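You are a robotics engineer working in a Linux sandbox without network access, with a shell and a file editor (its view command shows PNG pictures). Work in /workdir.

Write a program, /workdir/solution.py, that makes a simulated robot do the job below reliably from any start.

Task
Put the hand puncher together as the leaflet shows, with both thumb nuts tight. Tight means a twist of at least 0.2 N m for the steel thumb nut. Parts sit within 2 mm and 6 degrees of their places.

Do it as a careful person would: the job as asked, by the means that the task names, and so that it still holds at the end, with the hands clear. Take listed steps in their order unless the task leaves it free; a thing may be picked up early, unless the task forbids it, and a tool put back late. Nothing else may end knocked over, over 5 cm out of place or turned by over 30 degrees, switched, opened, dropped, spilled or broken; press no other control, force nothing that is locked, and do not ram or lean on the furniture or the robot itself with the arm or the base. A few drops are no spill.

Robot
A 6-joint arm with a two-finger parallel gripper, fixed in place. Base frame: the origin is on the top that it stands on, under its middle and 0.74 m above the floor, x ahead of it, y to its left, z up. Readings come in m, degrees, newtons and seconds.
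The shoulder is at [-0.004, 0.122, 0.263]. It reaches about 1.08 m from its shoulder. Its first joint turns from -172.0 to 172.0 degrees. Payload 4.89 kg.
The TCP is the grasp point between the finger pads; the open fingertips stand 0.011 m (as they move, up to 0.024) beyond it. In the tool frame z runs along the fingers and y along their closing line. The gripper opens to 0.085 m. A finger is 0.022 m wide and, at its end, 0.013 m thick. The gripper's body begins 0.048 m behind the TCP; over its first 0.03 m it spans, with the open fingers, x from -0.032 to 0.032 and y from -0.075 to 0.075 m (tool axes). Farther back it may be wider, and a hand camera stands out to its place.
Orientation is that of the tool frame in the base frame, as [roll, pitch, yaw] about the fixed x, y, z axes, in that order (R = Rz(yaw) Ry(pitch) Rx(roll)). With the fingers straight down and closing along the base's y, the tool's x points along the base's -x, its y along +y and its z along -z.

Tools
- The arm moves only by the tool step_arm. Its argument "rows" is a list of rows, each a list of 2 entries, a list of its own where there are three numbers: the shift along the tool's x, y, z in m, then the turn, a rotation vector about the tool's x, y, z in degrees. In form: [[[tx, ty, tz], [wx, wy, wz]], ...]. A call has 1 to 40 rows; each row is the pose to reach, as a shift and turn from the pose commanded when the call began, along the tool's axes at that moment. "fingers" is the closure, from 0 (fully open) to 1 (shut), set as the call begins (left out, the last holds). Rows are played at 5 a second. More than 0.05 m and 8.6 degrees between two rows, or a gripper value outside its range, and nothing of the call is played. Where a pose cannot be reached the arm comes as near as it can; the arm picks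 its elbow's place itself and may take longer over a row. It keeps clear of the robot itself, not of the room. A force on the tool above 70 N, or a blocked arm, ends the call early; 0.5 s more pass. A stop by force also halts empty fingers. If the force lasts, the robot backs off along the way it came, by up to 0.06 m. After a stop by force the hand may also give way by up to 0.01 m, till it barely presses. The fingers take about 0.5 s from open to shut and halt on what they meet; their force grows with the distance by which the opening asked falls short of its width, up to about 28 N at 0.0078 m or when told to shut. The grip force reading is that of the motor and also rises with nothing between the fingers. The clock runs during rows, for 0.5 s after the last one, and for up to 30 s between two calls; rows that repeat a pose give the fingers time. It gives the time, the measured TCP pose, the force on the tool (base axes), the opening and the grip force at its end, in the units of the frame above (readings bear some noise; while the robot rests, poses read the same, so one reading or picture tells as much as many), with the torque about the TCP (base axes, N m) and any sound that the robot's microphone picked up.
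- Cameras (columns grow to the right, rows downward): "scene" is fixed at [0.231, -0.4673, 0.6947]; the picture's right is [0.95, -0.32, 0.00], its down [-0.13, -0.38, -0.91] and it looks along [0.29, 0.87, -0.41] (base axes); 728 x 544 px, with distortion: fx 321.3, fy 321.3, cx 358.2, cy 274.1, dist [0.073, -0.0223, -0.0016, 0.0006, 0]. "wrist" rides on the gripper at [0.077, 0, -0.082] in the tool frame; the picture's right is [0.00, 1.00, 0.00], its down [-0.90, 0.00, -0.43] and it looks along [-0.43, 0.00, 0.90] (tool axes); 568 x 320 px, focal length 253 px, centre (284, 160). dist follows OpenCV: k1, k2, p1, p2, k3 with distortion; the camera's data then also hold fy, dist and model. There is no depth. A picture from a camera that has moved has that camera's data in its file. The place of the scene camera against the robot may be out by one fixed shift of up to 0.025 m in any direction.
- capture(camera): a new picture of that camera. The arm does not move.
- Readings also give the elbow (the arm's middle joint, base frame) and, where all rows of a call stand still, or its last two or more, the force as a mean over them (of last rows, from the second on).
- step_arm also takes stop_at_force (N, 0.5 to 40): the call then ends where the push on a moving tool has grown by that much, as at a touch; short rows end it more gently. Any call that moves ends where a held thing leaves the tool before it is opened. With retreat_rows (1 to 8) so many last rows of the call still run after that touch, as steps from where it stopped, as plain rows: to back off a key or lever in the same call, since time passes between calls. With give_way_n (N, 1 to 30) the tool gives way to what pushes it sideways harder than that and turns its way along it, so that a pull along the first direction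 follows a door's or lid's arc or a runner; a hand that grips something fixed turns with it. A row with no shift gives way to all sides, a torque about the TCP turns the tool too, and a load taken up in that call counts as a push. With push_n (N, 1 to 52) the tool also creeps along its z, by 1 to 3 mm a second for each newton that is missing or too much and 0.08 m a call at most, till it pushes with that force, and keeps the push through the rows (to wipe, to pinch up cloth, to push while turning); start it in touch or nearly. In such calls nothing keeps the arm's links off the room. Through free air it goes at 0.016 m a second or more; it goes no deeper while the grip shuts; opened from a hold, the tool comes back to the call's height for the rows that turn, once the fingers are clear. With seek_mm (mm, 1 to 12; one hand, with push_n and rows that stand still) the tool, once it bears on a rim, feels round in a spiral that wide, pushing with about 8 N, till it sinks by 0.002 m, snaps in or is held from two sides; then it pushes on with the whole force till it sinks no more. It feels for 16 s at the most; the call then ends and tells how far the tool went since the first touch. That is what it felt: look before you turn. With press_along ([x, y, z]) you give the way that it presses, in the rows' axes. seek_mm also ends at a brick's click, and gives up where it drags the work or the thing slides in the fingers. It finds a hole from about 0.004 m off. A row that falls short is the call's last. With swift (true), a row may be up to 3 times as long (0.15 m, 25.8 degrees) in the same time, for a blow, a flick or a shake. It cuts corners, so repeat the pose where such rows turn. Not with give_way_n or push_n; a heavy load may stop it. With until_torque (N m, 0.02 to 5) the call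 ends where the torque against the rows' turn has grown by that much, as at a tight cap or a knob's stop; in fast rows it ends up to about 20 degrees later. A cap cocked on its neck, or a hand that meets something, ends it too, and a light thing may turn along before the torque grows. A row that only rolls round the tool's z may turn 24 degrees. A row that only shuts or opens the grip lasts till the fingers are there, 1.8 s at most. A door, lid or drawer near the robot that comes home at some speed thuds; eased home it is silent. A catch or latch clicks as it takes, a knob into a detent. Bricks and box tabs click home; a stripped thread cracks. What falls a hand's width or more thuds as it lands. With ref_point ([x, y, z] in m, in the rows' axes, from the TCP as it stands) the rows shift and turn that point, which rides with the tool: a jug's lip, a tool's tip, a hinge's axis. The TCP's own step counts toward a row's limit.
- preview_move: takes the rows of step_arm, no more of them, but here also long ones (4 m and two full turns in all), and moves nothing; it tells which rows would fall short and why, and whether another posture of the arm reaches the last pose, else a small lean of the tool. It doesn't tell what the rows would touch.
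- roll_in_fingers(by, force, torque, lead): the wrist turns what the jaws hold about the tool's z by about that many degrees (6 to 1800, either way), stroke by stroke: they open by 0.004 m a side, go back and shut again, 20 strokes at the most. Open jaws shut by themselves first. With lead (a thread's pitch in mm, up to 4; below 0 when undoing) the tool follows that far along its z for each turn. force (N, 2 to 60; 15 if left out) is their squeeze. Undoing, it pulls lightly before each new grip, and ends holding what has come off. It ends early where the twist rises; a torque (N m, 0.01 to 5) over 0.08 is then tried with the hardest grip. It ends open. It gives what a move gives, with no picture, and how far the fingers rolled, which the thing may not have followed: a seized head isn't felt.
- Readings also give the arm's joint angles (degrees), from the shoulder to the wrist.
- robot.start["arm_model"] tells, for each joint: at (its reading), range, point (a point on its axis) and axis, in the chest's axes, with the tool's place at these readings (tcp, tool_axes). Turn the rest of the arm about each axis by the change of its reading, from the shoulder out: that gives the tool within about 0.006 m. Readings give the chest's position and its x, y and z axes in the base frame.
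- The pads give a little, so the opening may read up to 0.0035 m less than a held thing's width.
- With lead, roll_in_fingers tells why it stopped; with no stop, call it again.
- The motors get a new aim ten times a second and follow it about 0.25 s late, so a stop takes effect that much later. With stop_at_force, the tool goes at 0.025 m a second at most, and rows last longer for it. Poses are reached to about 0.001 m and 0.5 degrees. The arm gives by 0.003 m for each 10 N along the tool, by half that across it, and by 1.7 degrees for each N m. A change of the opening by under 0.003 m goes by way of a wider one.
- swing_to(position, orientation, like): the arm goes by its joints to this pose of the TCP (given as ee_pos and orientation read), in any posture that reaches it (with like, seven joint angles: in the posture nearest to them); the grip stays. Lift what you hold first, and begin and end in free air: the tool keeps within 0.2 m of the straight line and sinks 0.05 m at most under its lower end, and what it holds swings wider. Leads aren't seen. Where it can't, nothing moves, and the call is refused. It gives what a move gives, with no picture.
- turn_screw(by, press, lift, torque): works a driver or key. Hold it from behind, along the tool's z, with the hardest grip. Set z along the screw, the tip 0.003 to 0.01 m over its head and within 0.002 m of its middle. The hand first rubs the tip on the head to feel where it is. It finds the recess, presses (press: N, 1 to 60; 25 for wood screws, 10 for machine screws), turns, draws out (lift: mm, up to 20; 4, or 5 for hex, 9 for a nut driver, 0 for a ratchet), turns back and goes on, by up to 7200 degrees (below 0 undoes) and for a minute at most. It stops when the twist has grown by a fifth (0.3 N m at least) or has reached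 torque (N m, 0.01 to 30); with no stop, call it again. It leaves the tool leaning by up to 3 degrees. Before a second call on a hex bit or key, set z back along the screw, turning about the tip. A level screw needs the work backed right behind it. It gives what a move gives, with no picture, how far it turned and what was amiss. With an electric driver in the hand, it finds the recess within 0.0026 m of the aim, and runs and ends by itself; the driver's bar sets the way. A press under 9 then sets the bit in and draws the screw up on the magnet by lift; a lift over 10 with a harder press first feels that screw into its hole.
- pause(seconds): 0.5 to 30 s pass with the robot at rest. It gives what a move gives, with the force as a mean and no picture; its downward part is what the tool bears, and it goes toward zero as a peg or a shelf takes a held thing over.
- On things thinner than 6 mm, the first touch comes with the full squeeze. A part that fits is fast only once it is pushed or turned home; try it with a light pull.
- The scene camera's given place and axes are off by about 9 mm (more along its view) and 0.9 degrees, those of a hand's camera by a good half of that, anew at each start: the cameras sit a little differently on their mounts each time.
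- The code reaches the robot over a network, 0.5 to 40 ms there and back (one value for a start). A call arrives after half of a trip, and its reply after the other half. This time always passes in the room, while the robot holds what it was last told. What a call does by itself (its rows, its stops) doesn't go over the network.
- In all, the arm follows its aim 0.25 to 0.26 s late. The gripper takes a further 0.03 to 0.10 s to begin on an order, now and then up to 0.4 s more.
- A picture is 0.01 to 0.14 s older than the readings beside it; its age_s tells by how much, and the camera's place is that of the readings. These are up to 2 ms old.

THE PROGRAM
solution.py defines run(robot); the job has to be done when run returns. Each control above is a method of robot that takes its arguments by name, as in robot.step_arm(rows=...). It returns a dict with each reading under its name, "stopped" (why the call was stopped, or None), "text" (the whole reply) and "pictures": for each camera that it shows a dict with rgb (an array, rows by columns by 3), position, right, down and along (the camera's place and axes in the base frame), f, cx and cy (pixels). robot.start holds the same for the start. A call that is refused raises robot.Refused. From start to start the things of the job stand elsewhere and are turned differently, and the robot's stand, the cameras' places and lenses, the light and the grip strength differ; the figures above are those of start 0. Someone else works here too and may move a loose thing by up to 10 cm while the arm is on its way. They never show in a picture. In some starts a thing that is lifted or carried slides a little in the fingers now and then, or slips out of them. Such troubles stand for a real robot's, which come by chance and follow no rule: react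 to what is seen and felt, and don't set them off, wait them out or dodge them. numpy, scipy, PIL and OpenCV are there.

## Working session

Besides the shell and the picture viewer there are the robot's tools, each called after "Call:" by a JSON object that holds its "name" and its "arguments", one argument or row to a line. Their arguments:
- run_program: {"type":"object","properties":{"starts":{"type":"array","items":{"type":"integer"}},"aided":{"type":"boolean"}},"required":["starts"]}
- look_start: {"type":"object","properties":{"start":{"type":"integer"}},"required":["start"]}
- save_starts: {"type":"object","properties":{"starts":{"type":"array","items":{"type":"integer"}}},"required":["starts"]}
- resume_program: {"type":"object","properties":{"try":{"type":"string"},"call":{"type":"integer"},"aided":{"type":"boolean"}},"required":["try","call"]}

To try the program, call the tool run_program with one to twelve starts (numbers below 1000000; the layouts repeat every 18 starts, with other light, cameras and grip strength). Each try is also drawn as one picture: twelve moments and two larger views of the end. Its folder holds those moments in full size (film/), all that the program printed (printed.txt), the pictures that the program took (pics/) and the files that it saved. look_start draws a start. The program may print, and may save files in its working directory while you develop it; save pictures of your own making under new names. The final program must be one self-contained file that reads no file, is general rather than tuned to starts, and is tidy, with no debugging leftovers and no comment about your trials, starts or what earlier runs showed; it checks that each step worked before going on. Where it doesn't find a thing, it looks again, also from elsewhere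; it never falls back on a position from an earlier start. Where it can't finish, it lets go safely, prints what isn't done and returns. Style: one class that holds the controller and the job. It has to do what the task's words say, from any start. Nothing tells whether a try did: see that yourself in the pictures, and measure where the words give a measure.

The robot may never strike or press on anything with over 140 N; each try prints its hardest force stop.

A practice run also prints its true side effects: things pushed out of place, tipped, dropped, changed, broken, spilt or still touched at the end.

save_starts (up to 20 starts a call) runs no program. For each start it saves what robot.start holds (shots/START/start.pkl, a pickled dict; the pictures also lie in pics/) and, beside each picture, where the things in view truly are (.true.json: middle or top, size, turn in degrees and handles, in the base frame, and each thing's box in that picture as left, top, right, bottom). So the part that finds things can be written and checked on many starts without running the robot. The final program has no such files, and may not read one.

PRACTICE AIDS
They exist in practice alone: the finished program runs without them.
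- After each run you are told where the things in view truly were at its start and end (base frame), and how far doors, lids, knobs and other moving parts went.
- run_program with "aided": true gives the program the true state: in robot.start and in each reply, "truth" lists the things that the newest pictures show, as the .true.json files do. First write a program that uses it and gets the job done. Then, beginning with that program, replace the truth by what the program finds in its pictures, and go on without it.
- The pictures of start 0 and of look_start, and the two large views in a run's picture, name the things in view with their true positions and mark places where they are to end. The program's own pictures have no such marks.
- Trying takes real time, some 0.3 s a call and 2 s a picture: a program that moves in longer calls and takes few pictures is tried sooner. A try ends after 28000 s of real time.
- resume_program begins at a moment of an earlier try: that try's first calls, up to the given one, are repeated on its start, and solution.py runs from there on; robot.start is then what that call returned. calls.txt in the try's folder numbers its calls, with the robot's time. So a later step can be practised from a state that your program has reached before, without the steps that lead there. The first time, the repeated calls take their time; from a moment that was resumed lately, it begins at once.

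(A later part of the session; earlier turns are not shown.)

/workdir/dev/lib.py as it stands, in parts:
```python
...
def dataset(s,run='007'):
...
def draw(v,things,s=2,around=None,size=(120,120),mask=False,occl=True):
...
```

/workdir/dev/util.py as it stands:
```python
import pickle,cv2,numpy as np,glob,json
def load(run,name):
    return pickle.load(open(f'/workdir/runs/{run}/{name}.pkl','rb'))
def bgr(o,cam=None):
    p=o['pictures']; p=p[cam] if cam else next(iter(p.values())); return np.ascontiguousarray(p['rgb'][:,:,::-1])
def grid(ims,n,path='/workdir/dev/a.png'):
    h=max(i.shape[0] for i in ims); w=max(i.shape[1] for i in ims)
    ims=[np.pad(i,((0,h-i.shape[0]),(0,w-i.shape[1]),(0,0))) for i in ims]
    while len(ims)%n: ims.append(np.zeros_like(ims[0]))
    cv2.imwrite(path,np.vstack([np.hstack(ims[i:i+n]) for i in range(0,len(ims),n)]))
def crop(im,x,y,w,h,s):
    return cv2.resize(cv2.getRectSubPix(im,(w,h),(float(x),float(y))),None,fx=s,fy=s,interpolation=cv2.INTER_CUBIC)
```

```bash
cd /workdir; cat src/35_finding.py
```

```text
# ---------------------------------------------------------------- finding things by colour

def ramp(x, zero, one):
    return np.clip((x - zero) / (one - zero), 0, 1)


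def tones(view):
    """Warmth, magenta and lightness of each pixel, in hundredths of a natural logarithm."""
    red, green, blue = np.moveaxis(100 * np.log(cv2.GaussianBlur(view.rgb.astype(np.float32), (0, 0), 1.0) + 8), 2, 0)
    return np.dstack([red - blue, (red + blue) / 2 - green, green])


def cloth_tone(views):
    """The tones of the table cloth: the largest dark surface in views from high up."""
    pixels = np.vstack([tones(view)[view.free > 0][::7] for view in views])
    rough = np.median(pixels[pixels[:, 2] < np.percentile(pixels[:, 2], 35)], 0)
    return np.median(pixels[(abs(pixels - rough) < [6, 4, 40]).all(1)], 0)


def classify(view, cloth):
    """Notes how well each pixel agrees with each material."""
    warm, magenta, light = np.moveaxis(tones(view) - np.float32(cloth), 2, 0)
    bare = ramp(abs(warm), 14, 8) * ramp(magenta, -5, -2.5) * ramp(light, 55, 35) * ramp(light, -70, -50)
    plain = ramp(warm, -16, -8) * ramp(warm, 28, 18) * (1 - bare)
    brass = np.maximum(ramp(magenta, -19, -26) * ramp(warm, 25, 45), ramp(warm, 80, 100) * ramp(magenta, 0, -10))
    view.colour = {"cloth": bare,
                   "red": ramp(magenta, 8, 18) * ramp(warm, 30, 60),
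                   "wood": ramp(warm, 18, 28) * ramp(magenta, 0, -5) * (1 - brass),
                   "brass": np.maximum(brass, 0.6 * ramp(light, 110, 135) * ramp(warm, 45, 30)),
                   "blue": ramp(warm, -4, -14) * ramp(warm, -75, -60) * ramp(magenta, -2, -5) * ramp(light, 95, 75),
                   "white": plain * ramp(light, 60, 85),
                   "steel": plain * (0.4 + 0.6 * ramp(light, -35, -5)),
                   "black": plain * (0.4 + 0.6 * ramp(light, 25, -5))}


def outline(view, points):
    """The pixels inside the convex outline of some points."""
    mask = np.zeros(view.free.shape, np.uint8)
    ahead = points[(points - view.p) @ view.R[:, 2] > 0.015]
    if len(ahead) > 2:
        cv2.fillConvexPoly(mask, cv2.convexHull(np.int32(np.round(8 * project(view, ahead)))), 1, shift=3)
    return mask


def silhouette(view, thing, first=0):
    return np.max([outline(view, hull @ thing.R.T + thing.p) for hull in thing.shape.hulls[first:]], axis=0)


def grown(mask, pixels):
    return cv2.dilate(mask, cv2.getStructuringElement(cv2.MORPH_ELLIPSE, (2 * int(round(pixels)) + 1,) * 2))


def map_table(views):
    """The cells of the table top that show bare cloth, and how much bare cloth is round each of them."""
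    xs, ys = np.arange(-0.1, 1.4, 0.005), np.arange(-1.2, 1.0, 0.005)
    cells = grid(xs, ys, [0.0]).reshape(len(xs), len(ys), 3)
    seen = [sample(cv2.blur(view.colour["cloth"], (3, 3)) * view.free, project(view, cells)) > 0.8 for view in views]
    patches = ndimage.label(ndimage.binary_opening(np.any(seen, axis=0), iterations=2))[0]
    bare = patches == 1 + np.bincount(patches.ravel())[1:].argmax()
    rim = bare & ~ndimage.binary_erosion(bare)
    return Record(cells=cells[bare], rim=cells[rim], room=0.005 * ndimage.distance_transform_edt(bare)[bare])


def clues(kind, views, table, known):
    """For each view: how well its pixels suit the kind, and which of them may show it at all."""
    colour, plain = SHAPES[kind].colour, {"white", "steel", "black"}
    out = []
    for view in views:
        usable = view.free * (outline(view, table.rim) if table else 1)
        for thing in known:
            alike = thing.shape.colour == colour or {thing.shape.colour, colour} <= plain
            if thing.kind == "leaflet" or alike:
                usable = usable * (1 - grown(silhouette(view, thing), 5 if thing.kind == "leaflet" else 2))
            elif thing.kind == "base" and colour in plain:
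                usable = usable * (1 - grown(silhouette(view, thing, first=1), 2))
        usable = usable.astype(np.float32)
        out.append(Record(view=view, usable=usable, suits=(view.colour[colour] * usable).astype(np.float32)))
    return out


def agreement(thing, clue_list, others):
    """From 0 to 1: how well the colours and edges in the pictures bear out a thing's pose."""
    totals = np.zeros((3, 2))
    for clue in clue_list:
        view = clue.view
        inner = silhouette(view, thing)
        ring = grown(inner, max(2, 0.003 * view.f / norm(view.p - centre(thing)))) - inner
        for row, mask in enumerate((inner, ring)):
            totals[row] += clue.suits[mask > 0].sum(), clue.usable[mask > 0].sum()
        _, pixels, normals = seen_edges(view, thing, others)
        near = pixels[:, None] + normals[:, None] * np.array([[-0.5], [0], [0.5]])
        totals[2] += strength(contrast(view, near, normals[:, None]).max(1)).sum(), len(pixels)
    inner, ring, edge = totals[:, 0] / (totals[:, 1] + [40, 20, 10])
    return 0.5 * (inner - ring) + 0.5 * edge


@lru_cache(maxsize=None)
def stencil(kind):
    """Points in and round the broad face of a large thing, weighted +1 inside and against that outside."""
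    model = body(kind, np.eye(3), np.zeros(3))
    if kind == "leaflet":
        corner, end, _, top = np.array(LEAFLET_FACE) * MM
        shares = grid(np.arange(-1.5, 16) / 14, np.arange(-0.5, 11) / 10)
        points = corner + shares @ [end - corner, top - corner]
    else:
        width = model.shape.size[1]
        half, step = model.shape.size / 2 + 0.3 * width, width / 7
        points = grid(spread(-half[0], half[0], 1.7 * step), spread(-half[1], half[1], step), [0.007])
    inside = distance(points, model) < 0.5 * MM
    return points, np.where(inside, 1 / inside.sum(), -0.7 / (~inside).sum())


def search_large(kind, clue_list, places, tilting=False):
    """The pose that best covers the kind's colour, by a random search that narrows round the best tries."""
    points, weights = stencil(kind)
    maps = [cv2.blur(clue.suits - 0.4 * clue.usable, (3, 3)) for clue in clue_list]

    def votes(spots):
        return sum(sample(image, project(clue.view, spots)) for clue, image in zip(clue_list, maps))

    def axes(poses):
        return Rotation.from_euler("xyz", poses[:, 3:], degrees=True).as_matrix()

    random = np.random.default_rng(0)
    likely = places[votes(places + points[weights > 0].mean(0) * UP + 0.005 * UP * tilting) > 0]
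    if not len(likely):
        return None
    poses = np.zeros((4000, 6))
    poses[:, :3] = likely[random.integers(len(likely), size=len(poses))] + 0.007 * UP * tilting
    poses[:, 5] = random.uniform(0, 360, len(poses))
    length = SHAPES[kind].size[0]
    doubt = np.array([0.08 * length, 0.08 * length, 0.006 * tilting, 5 * tilting, 3 * tilting, 8])
    for scale, keep in ((1, 60), (0.7, 20), (0.5, 10), (0.35, 6), (0.25, 4), (0.15, 1)):
        best = poses[np.argsort(-votes(points @ axes(poses).transpose(0, 2, 1) + poses[:, None, :3]) @ weights)[:keep]]
        poses = np.vstack([best, np.repeat(best, 900 // keep, 0) + scale * doubt * random.normal(size=(900 // keep * keep, 6))])
    return body(kind, axes(best)[0], best[0, :3])


def find_large(kind, views, table, known, places):
    """The base, board, leaflet, strip or bar, with its `score`; None if its colour is nowhere."""
    clue_list = clues(kind, views, table, known)
    tilting = kind in ("strip", "bar")
    rough = search_large(kind, clue_list, places, tilting)
    if not rough:
        return None
    found = []
    for yaw in (0,) if kind == "leaflet" else (0, 180):
        guess = centred(kind, rough.R @ turn(UP, yaw), centre(rough))
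        thing = fit(guess, views, known, LOOSE if tilting else RESTING, (6, 4, 3, 2, 1.5, 1, 1))
        thing.score = agreement(thing, clue_list, known)
        found.append(thing)
    return max(found, key=lambda thing: thing.score)


def bulk(kind):
    """The middle and the radius of a round part's thickest drum."""
    _, _, radius, z0, z1 = SHAPES[kind].drums[0]
    return (z0 + z1) / 2 * UP, radius


def blob_votes(kind, clue_list, spots):
    """How much the pictures look like a lone patch of the part's colour and size at each spot."""
    total, weight = 0, 0.6
    for clue in clue_list:
        view = clue.view
        radius = bulk(kind)[1] * view.f / norm(view.p - spots.mean(0)).clip(0.08, max(view.p[2] * 1.15, 0.1))
        both = np.dstack([clue.suits, clue.usable])
        inner, outer = (cv2.GaussianBlur(both, (0, 0), k * radius) for k in (0.55, 1.5))
        patch = inner[..., 0] / (inner[..., 1] + 0.05) - outer[..., 0] / (outer[..., 1] + 0.05)
        votes = sample(np.dstack([patch * inner[..., 1], inner[..., 1]]), project(view, spots))
        total, weight = total + votes[:, 0], weight + votes[:, 1]
    return total / weight


def stances(kind, floors, uneven, height):
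    """The ways in which a round part may stand or lie, as (axes, height of its bulk, ties, price)."""
    middle, radius = bulk(kind)
    around = range(0, 360 if kind == "pin" else 180, 30)
    for floor in floors:
        yield np.eye(3), floor + middle[2], RESTING, 0
        if kind == "pin":
            yield turn([1, 0, 0], 180), floor + SHAPES[kind].size[2] - middle[2], RESTING, 0.01
    for floor in floors:
        for way in around:
            yield turn(along(way), 90), floor + radius, stiffness([20, 20, 0.5], [3, 3, 20]), 0.02
    if uneven:
        for slant, way in [(0, 0)] + [(slant, way) for slant in (25, 55) for way in range(0, 360, 45)]:
            yield turn(along(way), slant), height, LOOSE, 0.03


def find_round(kind, clue_list, known, near, reach, enough=1.0):
    """The best-fitting pose of a round part within reach of a point, with its `score`."""
    middle, radius = bulk(kind)
    spots = near * FLAT + grid(spread(-reach, reach, MM), spread(-reach, reach, MM), np.arange(6, 70, 2) * MM)
    votes = blob_votes(kind, clue_list, spots)
    peak = spots[votes.argmax()]
    floors = sorted({ground(peak + offset, known) for offset in [np.zeros(3), *circle(0, 0, 0, radius * 0.4, 4)[0]]})
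    uneven = len({ground(peak + offset, known) for offset in [np.zeros(3), *circle(0, 0, 0, radius + 0.004, 12)[0]]}) > 1
    views = [clue.view for clue in clue_list]
    best = None
    for R, height, ties, price in stances(kind, floors, uneven, peak[2]):
        spot = spots[np.argmax(votes - 1e3 * abs(spots[:, 2] - height))] * FLAT + height * UP
        thing = fit(body(kind, R, spot - R @ middle), views, known, ties, (3, 2, 1.5, 1, 1))
        thing.score = agreement(thing, clue_list, known) - price
        if not best or thing.score > best.score:
            best = thing
        if best.score > enough:
            break
    return best


def find_small(wanted, views, table, known):
    """The loose round parts in the views, at most as many of each kind as wanted."""
    region = ConvexHull(table.rim[:, :2]).equations
    low, high = table.rim.min(0), table.rim.max(0)
    spots = grid(np.arange(low[0], high[0], 0.005), np.arange(low[1], high[1], 0.005), [0.0])
    spots = spots[(spots[:, :2] @ region[:, :2].T + region[:, 2] < 0).all(1) & (norm(spots) > 0.25)]
    spots = (spots + np.arange(8, 70, 7)[:, None, None] * MM * UP).reshape(-1, 3)
    candidates = []
    for kind, count in wanted.items():
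        clue_list = clues(kind, views, table, known)
        votes = blob_votes(kind, clue_list, spots)
        for _ in range(count + 3):
            peak = spots[votes.argmax()]
            if votes.max() < 0.12:
                break
            votes[norm((spots - peak) * FLAT) < 0.02] = 0
            seeing = sorted((clue for clue in clue_list if sample(clue.usable, project(clue.view, peak[None]))[0] > 0.5),
                            key=lambda clue: norm(clue.view.p - peak))
            if seeing:
                candidates.append(find_round(kind, seeing[:4], known, peak, 0.008, enough=0.7))
    found = []
    for thing in sorted(candidates, key=lambda thing: -thing.score):
        taken = any(distance(thing.p + thing.R @ bulk(thing.kind)[0], other) < 0.006 for other in found)
        if not taken and sum(other.kind == thing.kind for other in found) < wanted[thing.kind]:
            found.append(thing)
    return found, candidates
```

```bash
cd /workdir; cat src/40_planning.py src/50_job.py
```

```text
# ---------------------------------------------------------------- grasps and viewpoints

def slot(kind, x, y, z, depth):
    """A part's place in the base's frame, and how far it travels down into it (mm)."""
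    place = body(kind, np.eye(3), np.array([x, y, z]) * MM)
    place.depth = depth * MM
    return place


def grip(width, y, z0, z1, lowest, offsets=(0,)):
    """Where the pads take a part (mm): on a line from z0 to z1, with their tips no lower than `lowest`."""
    line = np.linspace([0, y, z0], [0, y, z1], 12)
    return Record(width=width * MM, line=line * MM, lowest=lowest * MM, offsets=np.array(offsets) * MM)


SLOTS = ([slot("die", x, -15, 12.2, 5) for x in (-34, 34)]
         + [slot("strip", 0, 12.5, 17.2, 37), slot("bar", 0, 3.6, 30.2, 24)]
         + [slot("nut", x, 22, 44.2, 10) for x in (-78, 78)]
         + [slot("spring", x, -15, 40.2, 4) for x in (-34, 34)]
         + [slot("pin", x, -15, 28.7, 31.5) for x in (-34, 34)])
GRIPS = {"die": grip(22, 0, 1, 16, 6.5), "spring": grip(19, 0, 1, 19, 6), "nut": grip(26.5, 0, 1, 14, 2.5),
         "pin": grip(27.5, 0, 32, 44, 28), "bar": grip(58.2, 0, 1, 13, 2.5, (0, -8, 8)),
         "strip": grip(22, 9.55, 1, 12, 2.5, (0, -15, 15, -30, 30))}
APPROACH = 0.03
RELEASE_GAP = 0.008


def flipped(part):
    return centred(part.kind, part.R @ turn([0, 1, 0], 180), centre(part))


def grasp_axes(part):
    """Tool orientations that close across the part with the fingers about level."""
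    axis = part.R[:, 2]
    if part.shape.round:
        level = unit(np.cross(UP, axis)) if tilt(part) > 1 else np.array([1.0, 0, 0])
        closings = [turn(axis, a) @ level for a in range(0, 360, 15)]
    else:
        closings = [part.R[:, 1], -part.R[:, 1]]
    for y in closings:
        for slant in range(-130, 131, 5):
            z = turn(y, slant) @ -axis
            if abs(y[2]) < 0.4 and z[2] < -0.48:
                yield np.column_stack([np.cross(y, z), y, z])


def pad_place(part, R, offset, lowest, floor):
    """The fingertips' place that covers most of the grip line and stays high enough, and the share covered."""
    line = (GRIPS[part.kind].line + [offset, 0, 0]) @ part.R.T + part.p
    shifts = grid(np.arange(-8, 9), [0], np.arange(-4, 14, 0.5)) * MM
    tips = line.mean(0) + shifts @ R.T
    high = (((tips - part.p) @ part.R[:, 2] - PAD_HALF_WIDTH * abs(R[:, 0] @ part.R[:, 2]) >= lowest - 1e-6)
            & (tips[:, 2] - PAD_HALF_WIDTH * abs(R[2, 0]) >= floor))
    local = (line - tips[:, None]) @ R
    inside = np.minimum(PAD_HALF_WIDTH - 1.5 * MM - abs(local[..., 0]), -local[..., 2])
    cover = high * np.clip(inside / (4 * MM) + 0.5, 0, 1).mean(1)
    best = np.argmax(cover - abs(shifts) @ [12, 0, 3])
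    return tips[best], cover[best]


def grasp_options(part, steepest):
    """Ways to take a part with the tool at most `steepest` degrees off its axis, each with a cost."""
    offsets = GRIPS[part.kind].offsets
    reversible = part.kind != "pin" and tilt(part) > 70
    for variant in [part, flipped(part)][:1 + reversible]:
        for R in grasp_axes(variant):
            slant = angle(R[:, 2], -variant.R[:, 2])
            if slant <= steepest:
                cost = 0.025 * slant + 0.008 * angle(R[:, 2], -UP) + 3 * abs(R[2, 1])
                for offset in offsets:
                    yield Record(part=variant, R=R, offset=offset, cost=cost + 0.6 * abs(offset) / max(offsets.max(), MM))


def tightness(pose, opening, things):
    """A cost for coming close to things beside the hand."""
    return 200 * max(0, 0.007 - clearance(shifted(pose, 0.006 * UP), opening, things))


def roll_cost(start, end):
    return 0.002 * abs(posture(*end).roll - posture(*start).roll)


def holding(held, goal):
    """The tool pose that puts the held part on the goal."""
    R = goal.R @ held.R.T
    return goal.p - R @ held.p, R


def cheapest(options, surcharge):
    """The option with the least cost plus surcharge; a surcharge of None rules an option out."""
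    best, least = None, np.inf
    for option in sorted(options, key=lambda o: o.cost):
        if option.cost >= least:
            break
        extra = surcharge(option)
        if extra is not None and option.cost + extra < least:
            best, least = option, option.cost + extra
    return best


def plan_release(held, goals, start, things):
    """The best of the goals for the held part, with the tool's pose there; round parts may turn on the spot."""
    opening = GRIPS[held.kind].width + RELEASE_GAP
    options = []
    for goal in goals:
        for yaw in range(0, 360, 20) if held.shape.round and tilt(goal) < 1 else [0]:
            turned = body(goal.kind, turn(UP, yaw) @ goal.R, goal.p)
            pose = holding(held, turned)
            if comfortable(pose):
                options.append(Record(goal=turned, pose=pose, cost=getattr(goal, "cost", 0) + roll_cost(start, pose)))

    def surcharge(option):
        if min(clearance(shifted(option.pose, rise * UP), opening, things) for rise in (0, 0.05)) > 0.3 * MM:
            return tightness(option.pose, opening, things)
    return cheapest(options, surcharge)


def plan_grasp(part, steepest, lowest, goals, start, things):
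    """The best grasp that can be reached, and from which the part can be put on one of the goals."""
    width = GRIPS[part.kind].width
    floor = skin(part)[:, 2].min() + 1.5 * MM
    best_cover = pad_place(body(part.kind, np.eye(3), UP), tool_axes(0), 0, lowest, 0)[1]

    def surcharge(option):
        for rise in np.array([0, 2, 5, 9, 14]) * MM:
            tips, cover = pad_place(option.part, option.R, option.offset, lowest, floor + rise)
            pose = option.pose = tips - finger_depth(width) * option.R[:, 2], option.R
            if cover < 0.33 or not comfortable(pose):
                return None
            steps = [shifted(pose, -back * option.R[:, 2]) for back in np.linspace(0, APPROACH, 4)]
            for gap, price in ((0.014, 0), (0.008, 0.4)) if clearance(pose, width, things) > 0.5 * MM else ():
                option.opening = width + gap
                if all(clearance(step, option.opening, things + [option.part]) > 0.5 * MM for step in steps):
                    option.release = plan_release(relative(option.part, *pose), goals, pose, things)
                    return option.release and (price + 3 * max(0, best_cover - cover) + roll_cost(start, pose)
                                               + tightness(pose, option.opening, things))
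    return cheapest(grasp_options(part, steepest), surcharge)


def plan_view(target, reach, start, things, earlier=(), facing=None):
    """A tool pose from which the camera sees the target, from another side than in the earlier views."""
    rays = [unit([-0.3, side, 1]) for side in (0, -0.45, 0.45)] + [unit([-0.8, 0, 1])]
    facings = [facing] if facing is not None else heading(-start[1][:, 0] * FLAT) + np.arange(0, 360, 30)
    options = []
    for way in facings:
        for lean in (0, -15, 15, -30, 30, -45):
            R = tool_axes(way, lean)
            for ray in rays:
                for longer in (1, 1.25, 1.6):
                    eye = target - R @ ray * reach * longer
                    pose = eye - R @ CAMERA_PLACE, R
                    alike = sum(max(0, 42 - angle(eye - target, view.p - target)) for view in earlier)
                    cost = (0.004 * norm(turn_vector(start[1].T @ R)) + 0.004 * abs(lean) + norm(pose[0] - start[0])
                            + 2 * (longer - 1) + 0.04 * alike + 0.03 * max(0, angle(eye - target, UP) - 30))
                    options.append(Record(pose=pose, eye=eye, cost=cost))
    ring = circle(*target, 0.012, 8)[0]
    blockers = [thing for thing in things if distance(target, thing) > 0.004]

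    def surcharge(option):
        if comfortable(option.pose) and clearance(option.pose, FULL_OPENING, things) > 0.016:
            return roll_cost(start, option.pose) + 3 * hidden(ring, option.eye, blockers).mean()
    best = cheapest(options, surcharge)
    return best and best.pose


# ---------------------------------------------------------------- the robot and its job

class Setback(Exception):
    """A step did not work as planned."""


class Assembler:
    def __init__(self, robot):
        self.robot = robot
        self.read(robot.start)
        self.mount_error = np.zeros(6)
        self.base = self.board = self.leaflet = None
        self.loose = []
        self.fitted = []
        self.held = None

    # ---- moving

    def read(self, reply):
        self.state = reply
        self.p = np.array(reply["ee_pos"])
        self.R = Rotation.from_euler("xyz", reply["orientation"], degrees=True).as_matrix()
        self.pose = self.p, self.R
        self.opening = reply["opening"]
        self.force = np.array(reply["ft_force"])
        return reply["stopped"]

    def play(self, poses, **options):
        """Passes through the poses; returns why the arm stopped early, if it did."""
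        while poses:
            count = 40
            for k, (_, R) in enumerate(poses[:40]):
                if norm(turn_vector(self.R.T @ R)) > 150:
                    count = k + 1
                    break
            rows = [[((p - self.p) @ self.R).tolist(), turn_vector(self.R.T @ R).tolist()] for p, R in poses[:count]]
            stopped = self.read(self.robot.step_arm(rows=rows, **options))
            if stopped:
                return stopped
            poses = poses[count:]

    def move(self, *legs):
        """Goes through free air along legs of (pose, step)."""
        poses, start = [], self.pose
        for end, step in legs:
            if norm(end[0] - start[0]) > 0.1 * MM or not np.allclose(end[1], start[1], atol=1e-3):
                poses += between(start, end, step)
                start = end
        stopped = self.play(poses + [start])
        if stopped:
            raise Setback(stopped)

    def travel(self, pose):
        legs = route(self.pose, pose, self.opening, self.things(), self.held)
        if not legs:
            raise Setback("no clear way for the arm")
        self.move(*legs)

    def settle(self, pose):
        for _ in range(4):
            if norm(pose[0] - self.p) < 0.3 * MM and norm(turn_vector(self.R.T @ pose[1])) < 0.25:
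                return
            self.play(between(self.pose, pose, 0.004))

    def feel(self, shift, force, step=1.5 * MM):
        """Shifts the tool until it meets something; tells whether it did."""
        shares = spread(0, 1, step / norm(shift))[1:]
        return bool(self.play([shifted(self.pose, t * shift) for t in shares], stop_at_force=force))

    def set_fingers(self, opening):
        self.play([self.pose] * 2, fingers=float(np.clip(1 - opening / FULL_OPENING, 0, 1)))

    # ---- looking

    def things(self, without=None):
        fitted = [carried(part, self.base.p, self.base.R) for part in self.fitted]
        return [t for t in [self.base, self.board, self.leaflet] + self.loose + fitted if t and t is not without]

    def look(self):
        view = prepare(self.robot.capture(camera="wrist")["pictures"]["wrist"], self.opening, self.p, self.R)
        mount(view, self.mount_error)
        return view

    def look_at(self, target, reach, earlier=(), facing=None):
        pose = plan_view(target, reach, self.pose, self.things(), earlier, facing)
        if not pose:
            raise Setback("no place to look from")
        self.travel(pose)
        return self.look()
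```

```bash
cd /workdir; cat dev/exp1.py dev/lib.py dev/t8.py
```

```text
import pickle, time
np.set_printoptions(precision=2, suppress=True, linewidth=170)
NAMES={'hand punch base':'base','stop strip':'strip','guide bar':'bar','punch die':'die','rubber spring':'spring','punch pin':'pin','steel thumb nut':'nut','punch parts board':'board','leaflet':'leaflet'}
class Tap:
    def __init__(s,r): s.r=r; s.start=r.start; s.Refused=r.Refused; s.n=0; s.state=r.start; s.T={}; s.truth=[]
    def __getattr__(s,name):
        def f(**kw):
            o=getattr(s.r,name)(**kw); s.n+=1
            if name=='capture':
                pickle.dump(dict(o,state={k:v for k,v in s.state.items() if k!='pictures'}),open('v%03d.pkl'%s.n,'wb')); s.truth=o.get('truth',[])
                for t in s.truth:
                    if t['name'] in NAMES: s.T[(NAMES[t['name']],tuple(np.round(t['centre'],2)))]=t
            elif 'ee_pos' in o: s.state=o
            return o
        return f
def calibrate(base,views):
    err=np.zeros(6); guess=base
    for reach in (12,10,8,6,4,3,2,1.5,1.2,1,1,1):
        N=np.zeros((12,12)); N[:6,:6]=RESTING; N[6:,6:]=stiffness([4,4,10],1)
        b=N@np.r_[centre(guess)-centre(base),np.radians(turn_vector(guess.R@base.R.T)),-err]
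        for v in views:
            P,o,w,r=match_edges(v,base,[],reach)
            J=np.hstack([r,np.cross(P-centre(base),r),-r@v.R,-np.cross(P-v.p,r)@v.R]); N+=J.T*w@J; b+=J.T*w@o
        x=np.linalg.solve(N,b); base=moved(base,x[:3],x[3:6]); err=err+x[6:]
        for v in views: mount(v,err,0)
    return base,err
def run(robot):
    tap=Tap(robot); a=Assembler(tap)
    def log(*x): print('#%d %.0fs'%(tap.n,a.state['time_s']),*x)
    def pol(r,h,z): return along(h)*r+z*UP
    a.move(((np.r_[a.p[:2],.4],a.R),.04),((pol(.45,-20,.4),tool_axes(-20,5)),.04)); a.look()
    h=heading([t for k,t in tap.T.items() if k[0]=='base'][0]['centre'])
    for r in (.6,.82): a.move(((pol(r,h,.39),tool_axes(h)),.04)); a.look()
    B=[centred(k[0],turn(UP,t['yaw']),np.array(t['centre'])) for k,t in tap.T.items()]
    for b in B:
        if b.kind in('base','board','leaflet'): b.p[2]=0; setattr(a,b.kind,b)
        else: b.p[2]=0 if b.p[2]<.004 else .009; a.loose.append(b)
    views=[a.look_at(a.base.p+.018*UP,.19,facing=h+y) for y in (-135,-45,45,135)]
    a.base,a.mount_error=calibrate(a.base,views); log('cal',a.mount_error[:3]*1000,a.base.p*1000)
    for sl in SLOTS:
        part=min([b for b in a.loose if b.kind==sl.kind],key=lambda b:norm(b.p)); spec=GRIPS[sl.kind]
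        a.set_fingers(FULL_OPENING)
        views=[]
        for k in range(2): views.append(a.look_at(centre(part),.15 if part.shape.round else .2,views))
        tr=[t for t in tap.truth if NAMES.get(t['name'])==sl.kind]; t=min(tr,key=lambda t:norm(np.array(t['centre'])-centre(part)))
        part.p[:2]=t['centre'][:2]; part.R=turn(UP,t['yaw'])
        others=a.things(part); f=fit(part,views,others,RESTING); log(sl.kind,'fit-truth',(f.p-part.p)*1000)
        goal=carried(sl,a.base.p,a.base.R)
        g=plan_grasp(f,1 if sl.kind=='nut' else 51,spec.lowest,[goal],a.pose,others)
        if not g: log('no grasp'); continue
        a.set_fingers(g.opening)
        pre=shifted(g.pose,-APPROACH*g.R[:,2]); a.travel(pre); a.settle(pre)
        hit=a.feel(APPROACH*g.R[:,2],6,.004); log(' approach',hit,(a.p-g.pose[0])*1000,'lean %.0f'%angle(g.R[:,2],-UP)); a.settle(g.pose)
        a.set_fingers(0); log(' shut',a.opening,a.state['grip_force'],a.force,(a.p-g.pose[0])*1000)
        a.loose=[b for b in a.loose if b is not part]; a.held=relative(g.part,*a.pose); a.held.p[1]=relative(g.part,*g.pose).p[1]
        if sl.kind in ('nut','strip','bar'): a.look()
        top=shifted(g.release.pose,(sl.depth+.006)*UP); a.travel(top); a.settle(top)
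        v=a.look(); now=carried(a.held,*a.pose)
        f=fit(now,[v],[],stiffness([2,.2,2],[.5,3,.5],a.R),(3,2,1.5,1,1)); b=fit(a.base,[v],a.things(a.base)+[f],RESTING,(2,1.5,1,1))
        log(' inhand',(centre(f)-centre(now))@a.R*1000,turn_vector(f.R@now.R.T)@a.R,'base',(b.p-a.base.p)*1000,'open',a.opening,'F',a.force)
        end=holding(a.held,g.release.goal); top=shifted(end,(sl.depth+.003)*UP); a.settle(top)
        for k in range(3):
            hit=a.feel((end[0][2]-.003-a.p[2])*UP,4,.001); log(' down',hit,(a.p-end[0])*1000,a.force,a.state['wrist_torque'])
            if sl.kind=='nut' or a.p[2]-end[0][2]<.0015 or k: break
            a.play([a.pose]*2,push_n=6,seek_mm=3,press_along=(-UP@a.R).tolist()); log(' seek',a.state['stopped'],(a.p-end[0])*1000,a.force,a.state['text'][-300:].replace('\n',' | '))
        if sl.kind=='nut':
            for k in range(4):
                a.read(tap.roll_in_fingers(by=1800,force=15,torque=0.3,lead=1.25)); tx=[l for l in a.state['text'].split('\n') if not l.startswith(('joint','chest','elbow','ee_pos','ft_force','time'))]
                log(' roll',a.state['stopped'],(a.p-end[0])*1000,a.force,tx); a.look(); log([t for t in tap.truth if 'nut' in t['name']])
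                if k==0: print([x for x in a.state])
                if a.p[2]-end[0][2]<.0015: break
        a.set_fingers(spec.width+RELEASE_GAP); a.held=None
        a.move((shifted(a.pose,.04*UP),.01)); a.fitted.append(sl); a.look()
        t=min([t for t in tap.truth if NAMES.get(t['name'])==sl.kind],key=lambda t:norm(np.array(t['centre'])-centre(goal))); log(' truth',(t['centre']-centre(goal))@a.base.R*1000,t['tilt'],t['foot_top_z'])
    a.move((shifted(a.pose,.1*UP),.03))
import glob,pickle,sys,os
sys.path.insert(0,'/workdir/dev')
from util import *
exec(compile(''.join(open(f).read() for f in sorted(glob.glob('/workdir/src/*.py'))),'/workdir/dev/all.py','exec'))
open('/workdir/dev/all.py','w').write(''.join(open(f).read() for f in sorted(glob.glob('/workdir/src/*.py'))))
from util import grid as tile
exec('def grid(*axes):\n    return np.stack(np.meshgrid(*axes, indexing="ij"), -1).reshape(-1, len(axes))')
np.set_printoptions(precision=3, suppress=True, linewidth=170)
STARTS=[0,1,2,3,4,5,7,9,10,11,14,16]
NAMES={'hand punch base':'base','stop strip':'strip','guide bar':'bar','punch die':'die','rubber spring':'spring','punch pin':'pin','steel thumb nut':'nut','punch parts board':'board','leaflet':'leaflet'}
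def dataset(s,run='007'):
    V={};T={}
    for f in sorted(glob.glob(f'/workdir/runs/{run}_start{s}/*.pkl')):
        n=os.path.basename(f)[:-4]; o=pickle.load(open(f,'rb'))
        for t in o.get('truth',[]):
            if t['name'] in NAMES: T[(t['name'],tuple(np.round(t['centre'],2)))]=t
        if 'wrist' in o['pictures']:
            st=o['state']; v=prepare(o['pictures']['wrist'],st['opening'],np.array(st['ee_pos']),Rotation.from_euler('xyz',st['orientation'],degrees=True).as_matrix()); v.name=n; mount(v,np.zeros(6),12); V[n]=v
    B=[]
    for t in T.values():
        k=NAMES[t['name']]
        if k in SHAPES: b=centred(k,turn(UP,t['yaw']),np.array(t['centre'])); b.tilt=t['tilt']; b.t=t; B.append(b)
    return V,B
def draw(v,things,s=2,around=None,size=(120,120),mask=False,occl=True):
    im=cv2.resize(np.ascontiguousarray(v.rgb[:,:,::-1]),None,fx=s,fy=s,interpolation=cv2.INTER_CUBIC)
    if mask:
        c,_=cv2.findContours(cv2.resize(v.free,None,fx=s,fy=s,interpolation=0),cv2.RETR_LIST,cv2.CHAIN_APPROX_NONE); cv2.drawContours(im,c,-1,(255,255,0),1)
    for t in things:
        for a in seen_edges(v,t,[o for o in things if o is not t] if occl else [])[1]: cv2.circle(im,tuple((((a+.5)*s-.5)*16).astype(int)),14,(0,255,0),-1,cv2.LINE_AA,4)
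    if around is not None:
        u=(project(v,around)+.5)*s; im=cv2.getRectSubPix(im,(int(size[0]*s),int(size[1]*s)),(float(round(u[0]))+.5,float(round(u[1]))+.5))
    return im
from lib import *
import time
E=pickle.load(open('cal.pkl','rb'))
def report(t,B):
    if not t: return 'NONE'
    b=min([b for b in B if b.kind==t.kind],key=lambda b:norm(centre(b)-centre(t))); d=centre(t)-centre(b)
    y='' if t.shape.round else ' y%.0f'%((heading(t.R[:,0])-b.t['yaw']+180)%360-180)
    bad=norm(d*FLAT)>.005 or abs(tilt(t)-b.tilt)>6
    return '%s%s %.2f d%.1f%s%s'%('!!' if bad else '',t.kind,t.score,norm(d)*1000,y,' t%.0f/%d'%(tilt(t),b.tilt) if max(tilt(t),b.tilt)>1 else '')
if __name__=='__main__':
  for s in [int(a) for a in sys.argv[1:]] or STARTS:
    V,B=dataset(s); over=[V[n] for n in ('o0','o1','o2')]; ref=cloth_tone(over[:2]); t0=time.time()
    for v in V.values(): classify(v,ref)
    places=grid(np.arange(.2,1.25,.01),np.arange(-1,.7,.01),[0.]); known=[]; out=[]
    for k in ('leaflet','base','board'):
        t=find_large(k,over,None,known,places); out.append(report(t,B)); known.append(t)
    t1=time.time()
    for v in V.values(): mount(v,E[s])
    sw=[V['s%d'%k] for k in range(6)]; table=map_table(over+sw)
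    known=[fit(t,over+sw,[o for o in known if o is not t],RESTING) for t in known]
    for k in ('strip','bar'):
        t=find_large(k,sw+over[2:],table,known,places); out.append(report(t,B)); known.append(t)
    t2=time.time()
    F,C=find_small(dict(die=2,spring=2,nut=2,pin=2),sw,table,known)
    print(s,', '.join(out),'| %.0f %.0f %.0f s'%(t1-t0,t2-t1,time.time()-t2)); print('   ',', '.join(report(t,B) for t in F),'| rest',' '.join('%s%.2f'%(c.kind,c.score) for c in sorted(C,key=lambda c:-c.score) if not any(c is f for f in F))[:70],flush=True)
    pickle.dump((known,F,table),open(f'found{s}.pkl','wb'))
```

```bash
cd /workdir; cat dev/t1.py dev/util.py dev/t6.py dev/trace.py; ls runs runs/007_start0 runs/008_start4 | head -120
```

```text
from lib import *
def calibrate(base,views):
    err=np.zeros(6); guess=base
    for reach in (12,10,8,6,4,3,2,1.5,1.2,1,1,1):
        N=np.zeros((12,12)); N[:6,:6]=RESTING; N[6:,6:]=stiffness(6,1)
        b=N@np.r_[centre(guess)-centre(base),np.radians(turn_vector(guess.R@base.R.T)),-err]
        for v in views:
            P,o,w,r=match_edges(v,base,[],reach)
            J=np.hstack([r,np.cross(P-centre(base),r),-r@v.R,-np.cross(P-v.p,r)@v.R]); N+=J.T*w@J; b+=J.T*w@o
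        x=np.linalg.solve(N,b); base=moved(base,x[:3],x[3:6]); err=err+x[6:]
        for v in views: mount(v,err,0)
    return base,err
if __name__=='__main__':
  E={}
  for s in STARTS:
    V,B=dataset(s); b0=[b for b in B if b.kind=='base'][0]
    vs=[V[n] for n in ('b0','b1','b2','b3','o1','s5')]
    b,err=calibrate(b0,vs); E[s]=err
    res=[]
    for v in vs[:4]:
        f=fit(b,[v],[],RESTING,(1,1,1)); res.append(norm(f.p-b.p)*1000)
    print(s,err[:3]*1000,np.degrees(err[3:]),(b.p-b0.p)*1000,np.array(res))
  pickle.dump(E,open('cal.pkl','wb'))
  V,B=dataset(0)
  for v in V.values(): mount(v,E[0])
  B=[fit(b,[V[n] for n in V if n[0] in 'sc'],[],RESTING) if b.kind in('strip','board') else b for b in B]
  tile([draw(V['s1'],B,mask=True),draw(V['s2'],B,mask=True)],1)
import pickle,cv2,numpy as np,glob,json
def load(run,name):
    return pickle.load(open(f'/workdir/runs/{run}/{name}.pkl','rb'))
def bgr(o,cam=None):
    p=o['pictures']; p=p[cam] if cam else next(iter(p.values())); return np.ascontiguousarray(p['rgb'][:,:,::-1])
def grid(ims,n,path='/workdir/dev/a.png'):
    h=max(i.shape[0] for i in ims); w=max(i.shape[1] for i in ims)
    ims=[np.pad(i,((0,h-i.shape[0]),(0,w-i.shape[1]),(0,0))) for i in ims]
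    while len(ims)%n: ims.append(np.zeros_like(ims[0]))
    cv2.imwrite(path,np.vstack([np.hstack(ims[i:i+n]) for i in range(0,len(ims),n)]))
def crop(im,x,y,w,h,s):
    return cv2.resize(cv2.getRectSubPix(im,(w,h),(float(x),float(y))),None,fx=s,fy=s,interpolation=cv2.INTER_CUBIC)
from lib import *
import time,json
def layout(s):
    T={}
    for f in glob.glob(f'/workdir/shots/{s}/**/*.true.json',recursive=True):
        j=json.load(open(f)); j=j['things'] if isinstance(j,dict) else j
        for t in j:
            if t['name'] in NAMES: T[(NAMES[t['name']],tuple(np.round(t['centre'],2)))]=t
    return [centred(k[0],turn(UP,t['yaw']),np.array(t['centre'])) for k,t in T.items()]
for s in (0,3):
    V,B=dataset(s); base=[b for b in B if b.kind=='base'][0]; start=(np.array([.6,0,.15]),tool_axes(0))
    fitted=[]
    for sl in SLOTS:
        part=[b for b in B if b.kind==sl.kind][0]; B=[b for b in B if b is not part]
        goal=carried(sl,base.p,base.R); t=time.time()
        vp=plan_view(centre(part),.16,start,B+[part]+fitted); t1=time.time()
        g=plan_grasp(part,1 if part.kind=='nut' else 51,GRIPS[part.kind].lowest,[goal],start,B+fitted); t2=time.time()
        if g:
            r=route(g.pose,shifted(g.release.pose,UP*(sl.depth+.008)),GRIPS[part.kind].width,B+fitted,relative(g.part,*g.pose))
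            print(s,sl.kind,'r%.2f'%norm(part.p[:2]),'lean %.0f roll %.0f -> %.0f cost %.2f open %.0f'%(angle(g.pose[1][:,2],-UP),posture(*g.pose).roll,posture(*g.release.pose).roll,g.cost,g.opening*1000),relative(g.part,*g.pose).p*1000,r and '%.3f'%r[0][0][0][2],'t %.1f %.1f %.1f'%(t1-t,t2-t1,time.time()-t2))
        else: print(s,sl.kind,'none r%.2f'%norm(part.p[:2]),part.tilt,'t %.1f'%(t2-t1))
        fitted.append(goal)
import sys,glob,pickle,os,numpy as np
run,kind=sys.argv[1:3]; last=None
for f in sorted(glob.glob(f'/workdir/runs/{run}/v*.pkl')):
    o=pickle.load(open(f,'rb')); t=[(tuple(t['centre']),t['tilt']) for t in o.get('truth',[]) if kind in t['name']]
    if t!=last: print(os.path.basename(f),o['state']['time_s'],o['state']['ee_pos'],o['state']['orientation'],t)
    last=t
runs:
002_start17
003_start17
004_start14
005_start17
006_start13
006_start8
007_start0
007_start1
007_start10
007_start11
007_start14
007_start16
007_start2
007_start3
007_start4
007_start5
007_start7
007_start9
008_start4
008_start6

runs/007_start0:
b0.pkl
b1.pkl
b2.pkl
b3.pkl
c0.pkl
c1.pkl
c2.pkl
c3.pkl
c4.pkl
c5.pkl
c6.pkl
c7.pkl
c8.pkl
c9.pkl
calls.txt
film
film.png
o0.pkl
o1.pkl
o2.pkl
pics
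printed.txt
s0.pkl
s1.pkl
s2.pkl
s3.pkl
s4.pkl
s5.pkl
scene.pkl
solution.py

runs/008_start4:
calls.txt
film
film.png
pics
printed.txt
solution.py
v002.pkl
v004.pkl
v006.pkl
v008.pkl
v010.pkl
v012.pkl
v014.pkl
v017.pkl
v019.pkl
v037.pkl
v047.pkl
v050.pkl
v052.pkl
v067.pkl
v075.pkl
v078.pkl
v080.pkl
v093.pkl
v099.pkl
v109.pkl
v112.pkl
v114.pkl
v127.pkl
v133.pkl
v141.pkl
v144.pkl
v146.pkl
v159.pkl
v165.pkl
v172.pkl
v174.pkl
v176.pkl
v178.pkl
v181.pkl
v184.pkl
v186.pkl
v199.pkl
v205.pkl
v212.pkl
v214.pkl
v217.pkl
v220.pkl
v222.pkl
v238.pkl
v248.pkl
v251.pkl
v253.pkl
v271.pkl
v281.pkl
v284.pkl
v286.pkl
v304.pkl
v314.pkl
v317.pkl
v319.pkl
v336.pkl
v346.pkl
```

View /workdir/start0/pics/000_scene.png

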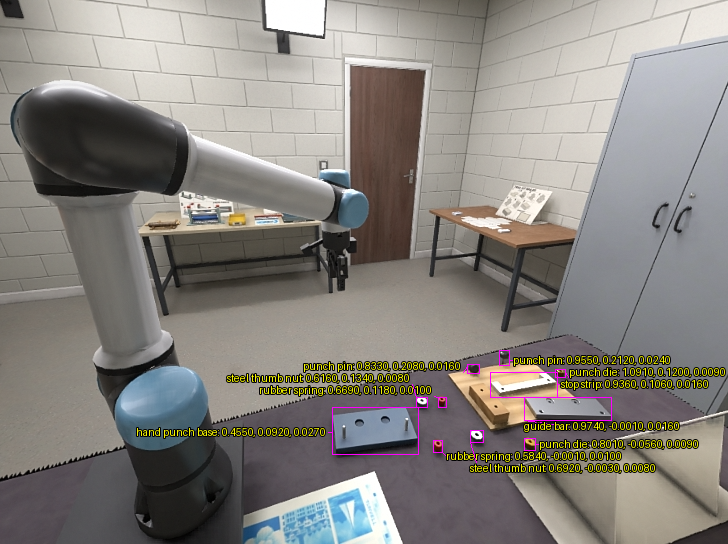

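```bash
cd /workdir/dev; cat > v6.py <<'E'
from lib import *
s=int(sys.argv[1]); names=sys.argv[2].split(',')
V,B=dataset(s)
tile([draw(V[n],[],1) for n in names],3)
for n in names: print(n,V[n].tool_p,V[n].p)
E
python3 v6.py 0 o0,o1,o2,s0,s1,s2,s3,s4,s5,b0,b1,c0; cat ../runs/007_start0/solution.py | head -90
```

```text
o0 [ 0.423 -0.157  0.398] [ 0.344 -0.129  0.473]
o1 [0.586 0.123 0.401] [0.511 0.108 0.482]
o2 [0.804 0.161 0.38 ] [0.728 0.146 0.461]
s0 [0.946 0.099 0.2  ] [0.87  0.098 0.281]
s1 [0.824 0.101 0.199] [0.746 0.099 0.28 ]
s2 [0.702 0.096 0.2  ] [0.625 0.094 0.281]
s3 [0.578 0.096 0.201] [0.501 0.094 0.282]
s4 [0.456 0.093 0.201] [0.38  0.091 0.282]
s5 [0.338 0.088 0.201] [0.261 0.086 0.283]
b0 [0.445 0.079 0.116] [0.488 0.143 0.197]
b1 [0.487 0.071 0.13 ] [0.442 0.101 0.228]
c0 [0.613 0.032 0.108] [0.536 0.029 0.189]
import numpy as np, cv2, pickle, json, time
from scipy.spatial.transform import Rotation as Rot
np.set_printoptions(precision=4, suppress=True, linewidth=160)
def unit(v):
    v=np.asarray(v,float); return v/np.linalg.norm(v,axis=-1,keepdims=True)
UP=np.array([0,0,1.])
def tool(head,tilt=0):
    "head: heading of the tool's -x (the way the camera looks); tilt>0 leans the fingers that way"
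    return (Rot.from_euler('z',head,degrees=True)*Rot.from_euler('y',180-tilt,degrees=True)).as_matrix()
def wrist_axes(p,z):
    W=p-0.242*z; d=W[:2]-[0.06,0]; j1=np.arctan2(d[1],d[0])-np.arcsin(0.134/np.linalg.norm(d))
    n=np.array([-np.sin(j1),np.cos(j1),0]); return W,j1,n,unit(np.cross(z,n))
def ik(p,R):
    z=R[:,2]; W,j1,n,e=wrist_axes(p,z); a=np.cross(n,UP)
    w=W-0.1*e-[0.06,0,0.263]; h,v=w@a,w[2]; D=np.hypot(h,v); c=(D*D-.425**2-.392**2)/(2*.425*.392)
    j4=np.arccos(np.clip(c,-1,1)); j2=np.arctan2(h,v)-np.arctan2(.392*np.sin(j4),.425+.392*np.cos(j4))
    j5=j2+j4+np.pi/2-np.arctan2(e@a,e[2]); j7=np.arctan2(np.cross(-e,R[:,0])@z,-e@R[:,0])
    return np.degrees([j1,j2,j4,j5,np.arccos(z@n),j7]),0.817-D
def from_roll(p,z,j7):
    e=wrist_axes(p,z)[3]; j7=np.radians(j7); x=-e*np.cos(j7)+np.cross(z,-e)*np.sin(j7); return np.column_stack([x,np.cross(z,x),z])
CAM=np.array([0.077,0,-0.082]); CA=np.array([-0.4288,0,0.9034])
class Arm:
    def __init__(s,robot): s.r=robot; s.last=robot.start
    @property
    def p(s): return np.array(s.last['ee_pos'])
    @property
    def R(s): return Rot.from_euler('xyz',s.last['orientation'],degrees=True).as_matrix()
    def go(s,p,R=None,step=0.045,hold=0,**kw):
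        p=np.asarray(p,float); p0,R0=s.p,s.R; R=R0 if R is None else R
        a,b=ik(p0,R0)[0][5],ik(p,R)[0][5]
        assert abs(b)<169.5 and ik(p,R)[1]>0,ik(p,R)
        n=int(max(1,np.ceil(np.linalg.norm(p-p0)/step)))
        while True:
            P=[(p0+(p-p0)*t,from_roll(p0+(p-p0)*t,unit(R0[:,2]*(1-t)+R[:,2]*t),a+(b-a)*t)) for t in np.arange(n+1)/n]
            if max(Rot.from_matrix(P[i][1].T@P[i+1][1]).magnitude() for i in range(n))<np.radians(8): break
            n+=1
        P=P[1:]+[P[-1]]*hold
        while P:
            k=len(P) if len(P)<=22 else 18
            p0,R0=s.p,s.R
            s.last=s.r.step_arm(rows=[[(R0.T@(q-p0)).tolist(),Rot.from_matrix(R0.T@Q).as_rotvec(degrees=True).tolist()] for q,Q in P[:k]],**kw); P=P[k:]
            if s.last['stopped']: print('STOP',s.last['stopped']); break
        return s.last
    def snap(s,name,cam='wrist'):
        o=s.r.capture(camera=cam); o=dict(o); o['state']={k:v for k,v in s.last.items() if k!='pictures'}; pickle.dump(o,open(name+'.pkl','wb')); return o
def run(robot):
    a=Arm(robot); T={}; n=[0]
    def snap(name,cam='wrist'):
        o=a.snap(name,cam); tr=o['truth']; tr=tr['things'] if isinstance(tr,dict) else tr
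        for t in tr:
            if 'centre' in t:
                L=T.setdefault(t['name'],[]); c=np.array(t['centre'])
                if not any(np.linalg.norm(c-x)<0.02 for x in L): L.append(c)
    def pol(r,h,z): return np.array([r*np.cos(np.radians(h)),r*np.sin(np.radians(h)),z])
    def head(p): return np.degrees(np.arctan2(p[1],p[0]))
    a.go([*a.p[:2],0.40]); a.go(pol(0.45,-20,0.4),tool(-20,5),hold=1); snap('o0'); snap('scene','scene')
    B=T['hand punch base'][0]; h=head(B)
    a.go(pol(0.6,h,0.4),tool(h,0),hold=1); snap('o1')
    a.go(pol(0.82,h,0.38),tool(h,0),hold=1); snap('o2')
    W=T['punch parts board'][0] if 'punch parts board' in T else pol(0.9,h,0)
    u=unit((W-B)*[1,1,0]); hh=head(u); L=np.linalg.norm((W-B)[:2]); left=np.cross(UP,u)
    for k,s in enumerate(np.linspace(L+0.05,-0.12,6)):
        p=B+u*s; p[2]=0.2; t=0
        while ik(p,tool(hh,t))[1]<0.015: t+=2; p=p-u*0.004
        a.go(p,tool(hh,t),hold=1); snap('s%d'%k)
    for k,(y,t,z) in enumerate([(-135,0,0.11),(-45,-15,0.13),(45,10,0.12),(135,-10,0.10)]):
        R=tool(h+y,t); d=R@CA; cam=B*[1,1,0]+[0,0,0.018]-(d+0.12*R[:,0])*(z+0.09); a.go(cam-R@CAM,R,hold=1); snap('b%d'%k)
    a.go([*a.p[:2],0.16],tool(h))
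    P=[(nm,c) for nm in ('punch die','rubber spring','punch pin','steel thumb nut','stop strip','guide bar') for c in T.get(nm,[])]
    for k,(nm,c) in enumerate(sorted(P,key=lambda x:x[1]@u)):
        p=c+u*0.03+left*0.03; p[2]=0.11; t=0
        while ik(p,tool(hh,t))[1]<0.01: t+=1; p=p-u*0.004
        a.go(p,tool(hh,t),hold=1); snap('c%d'%k)
```

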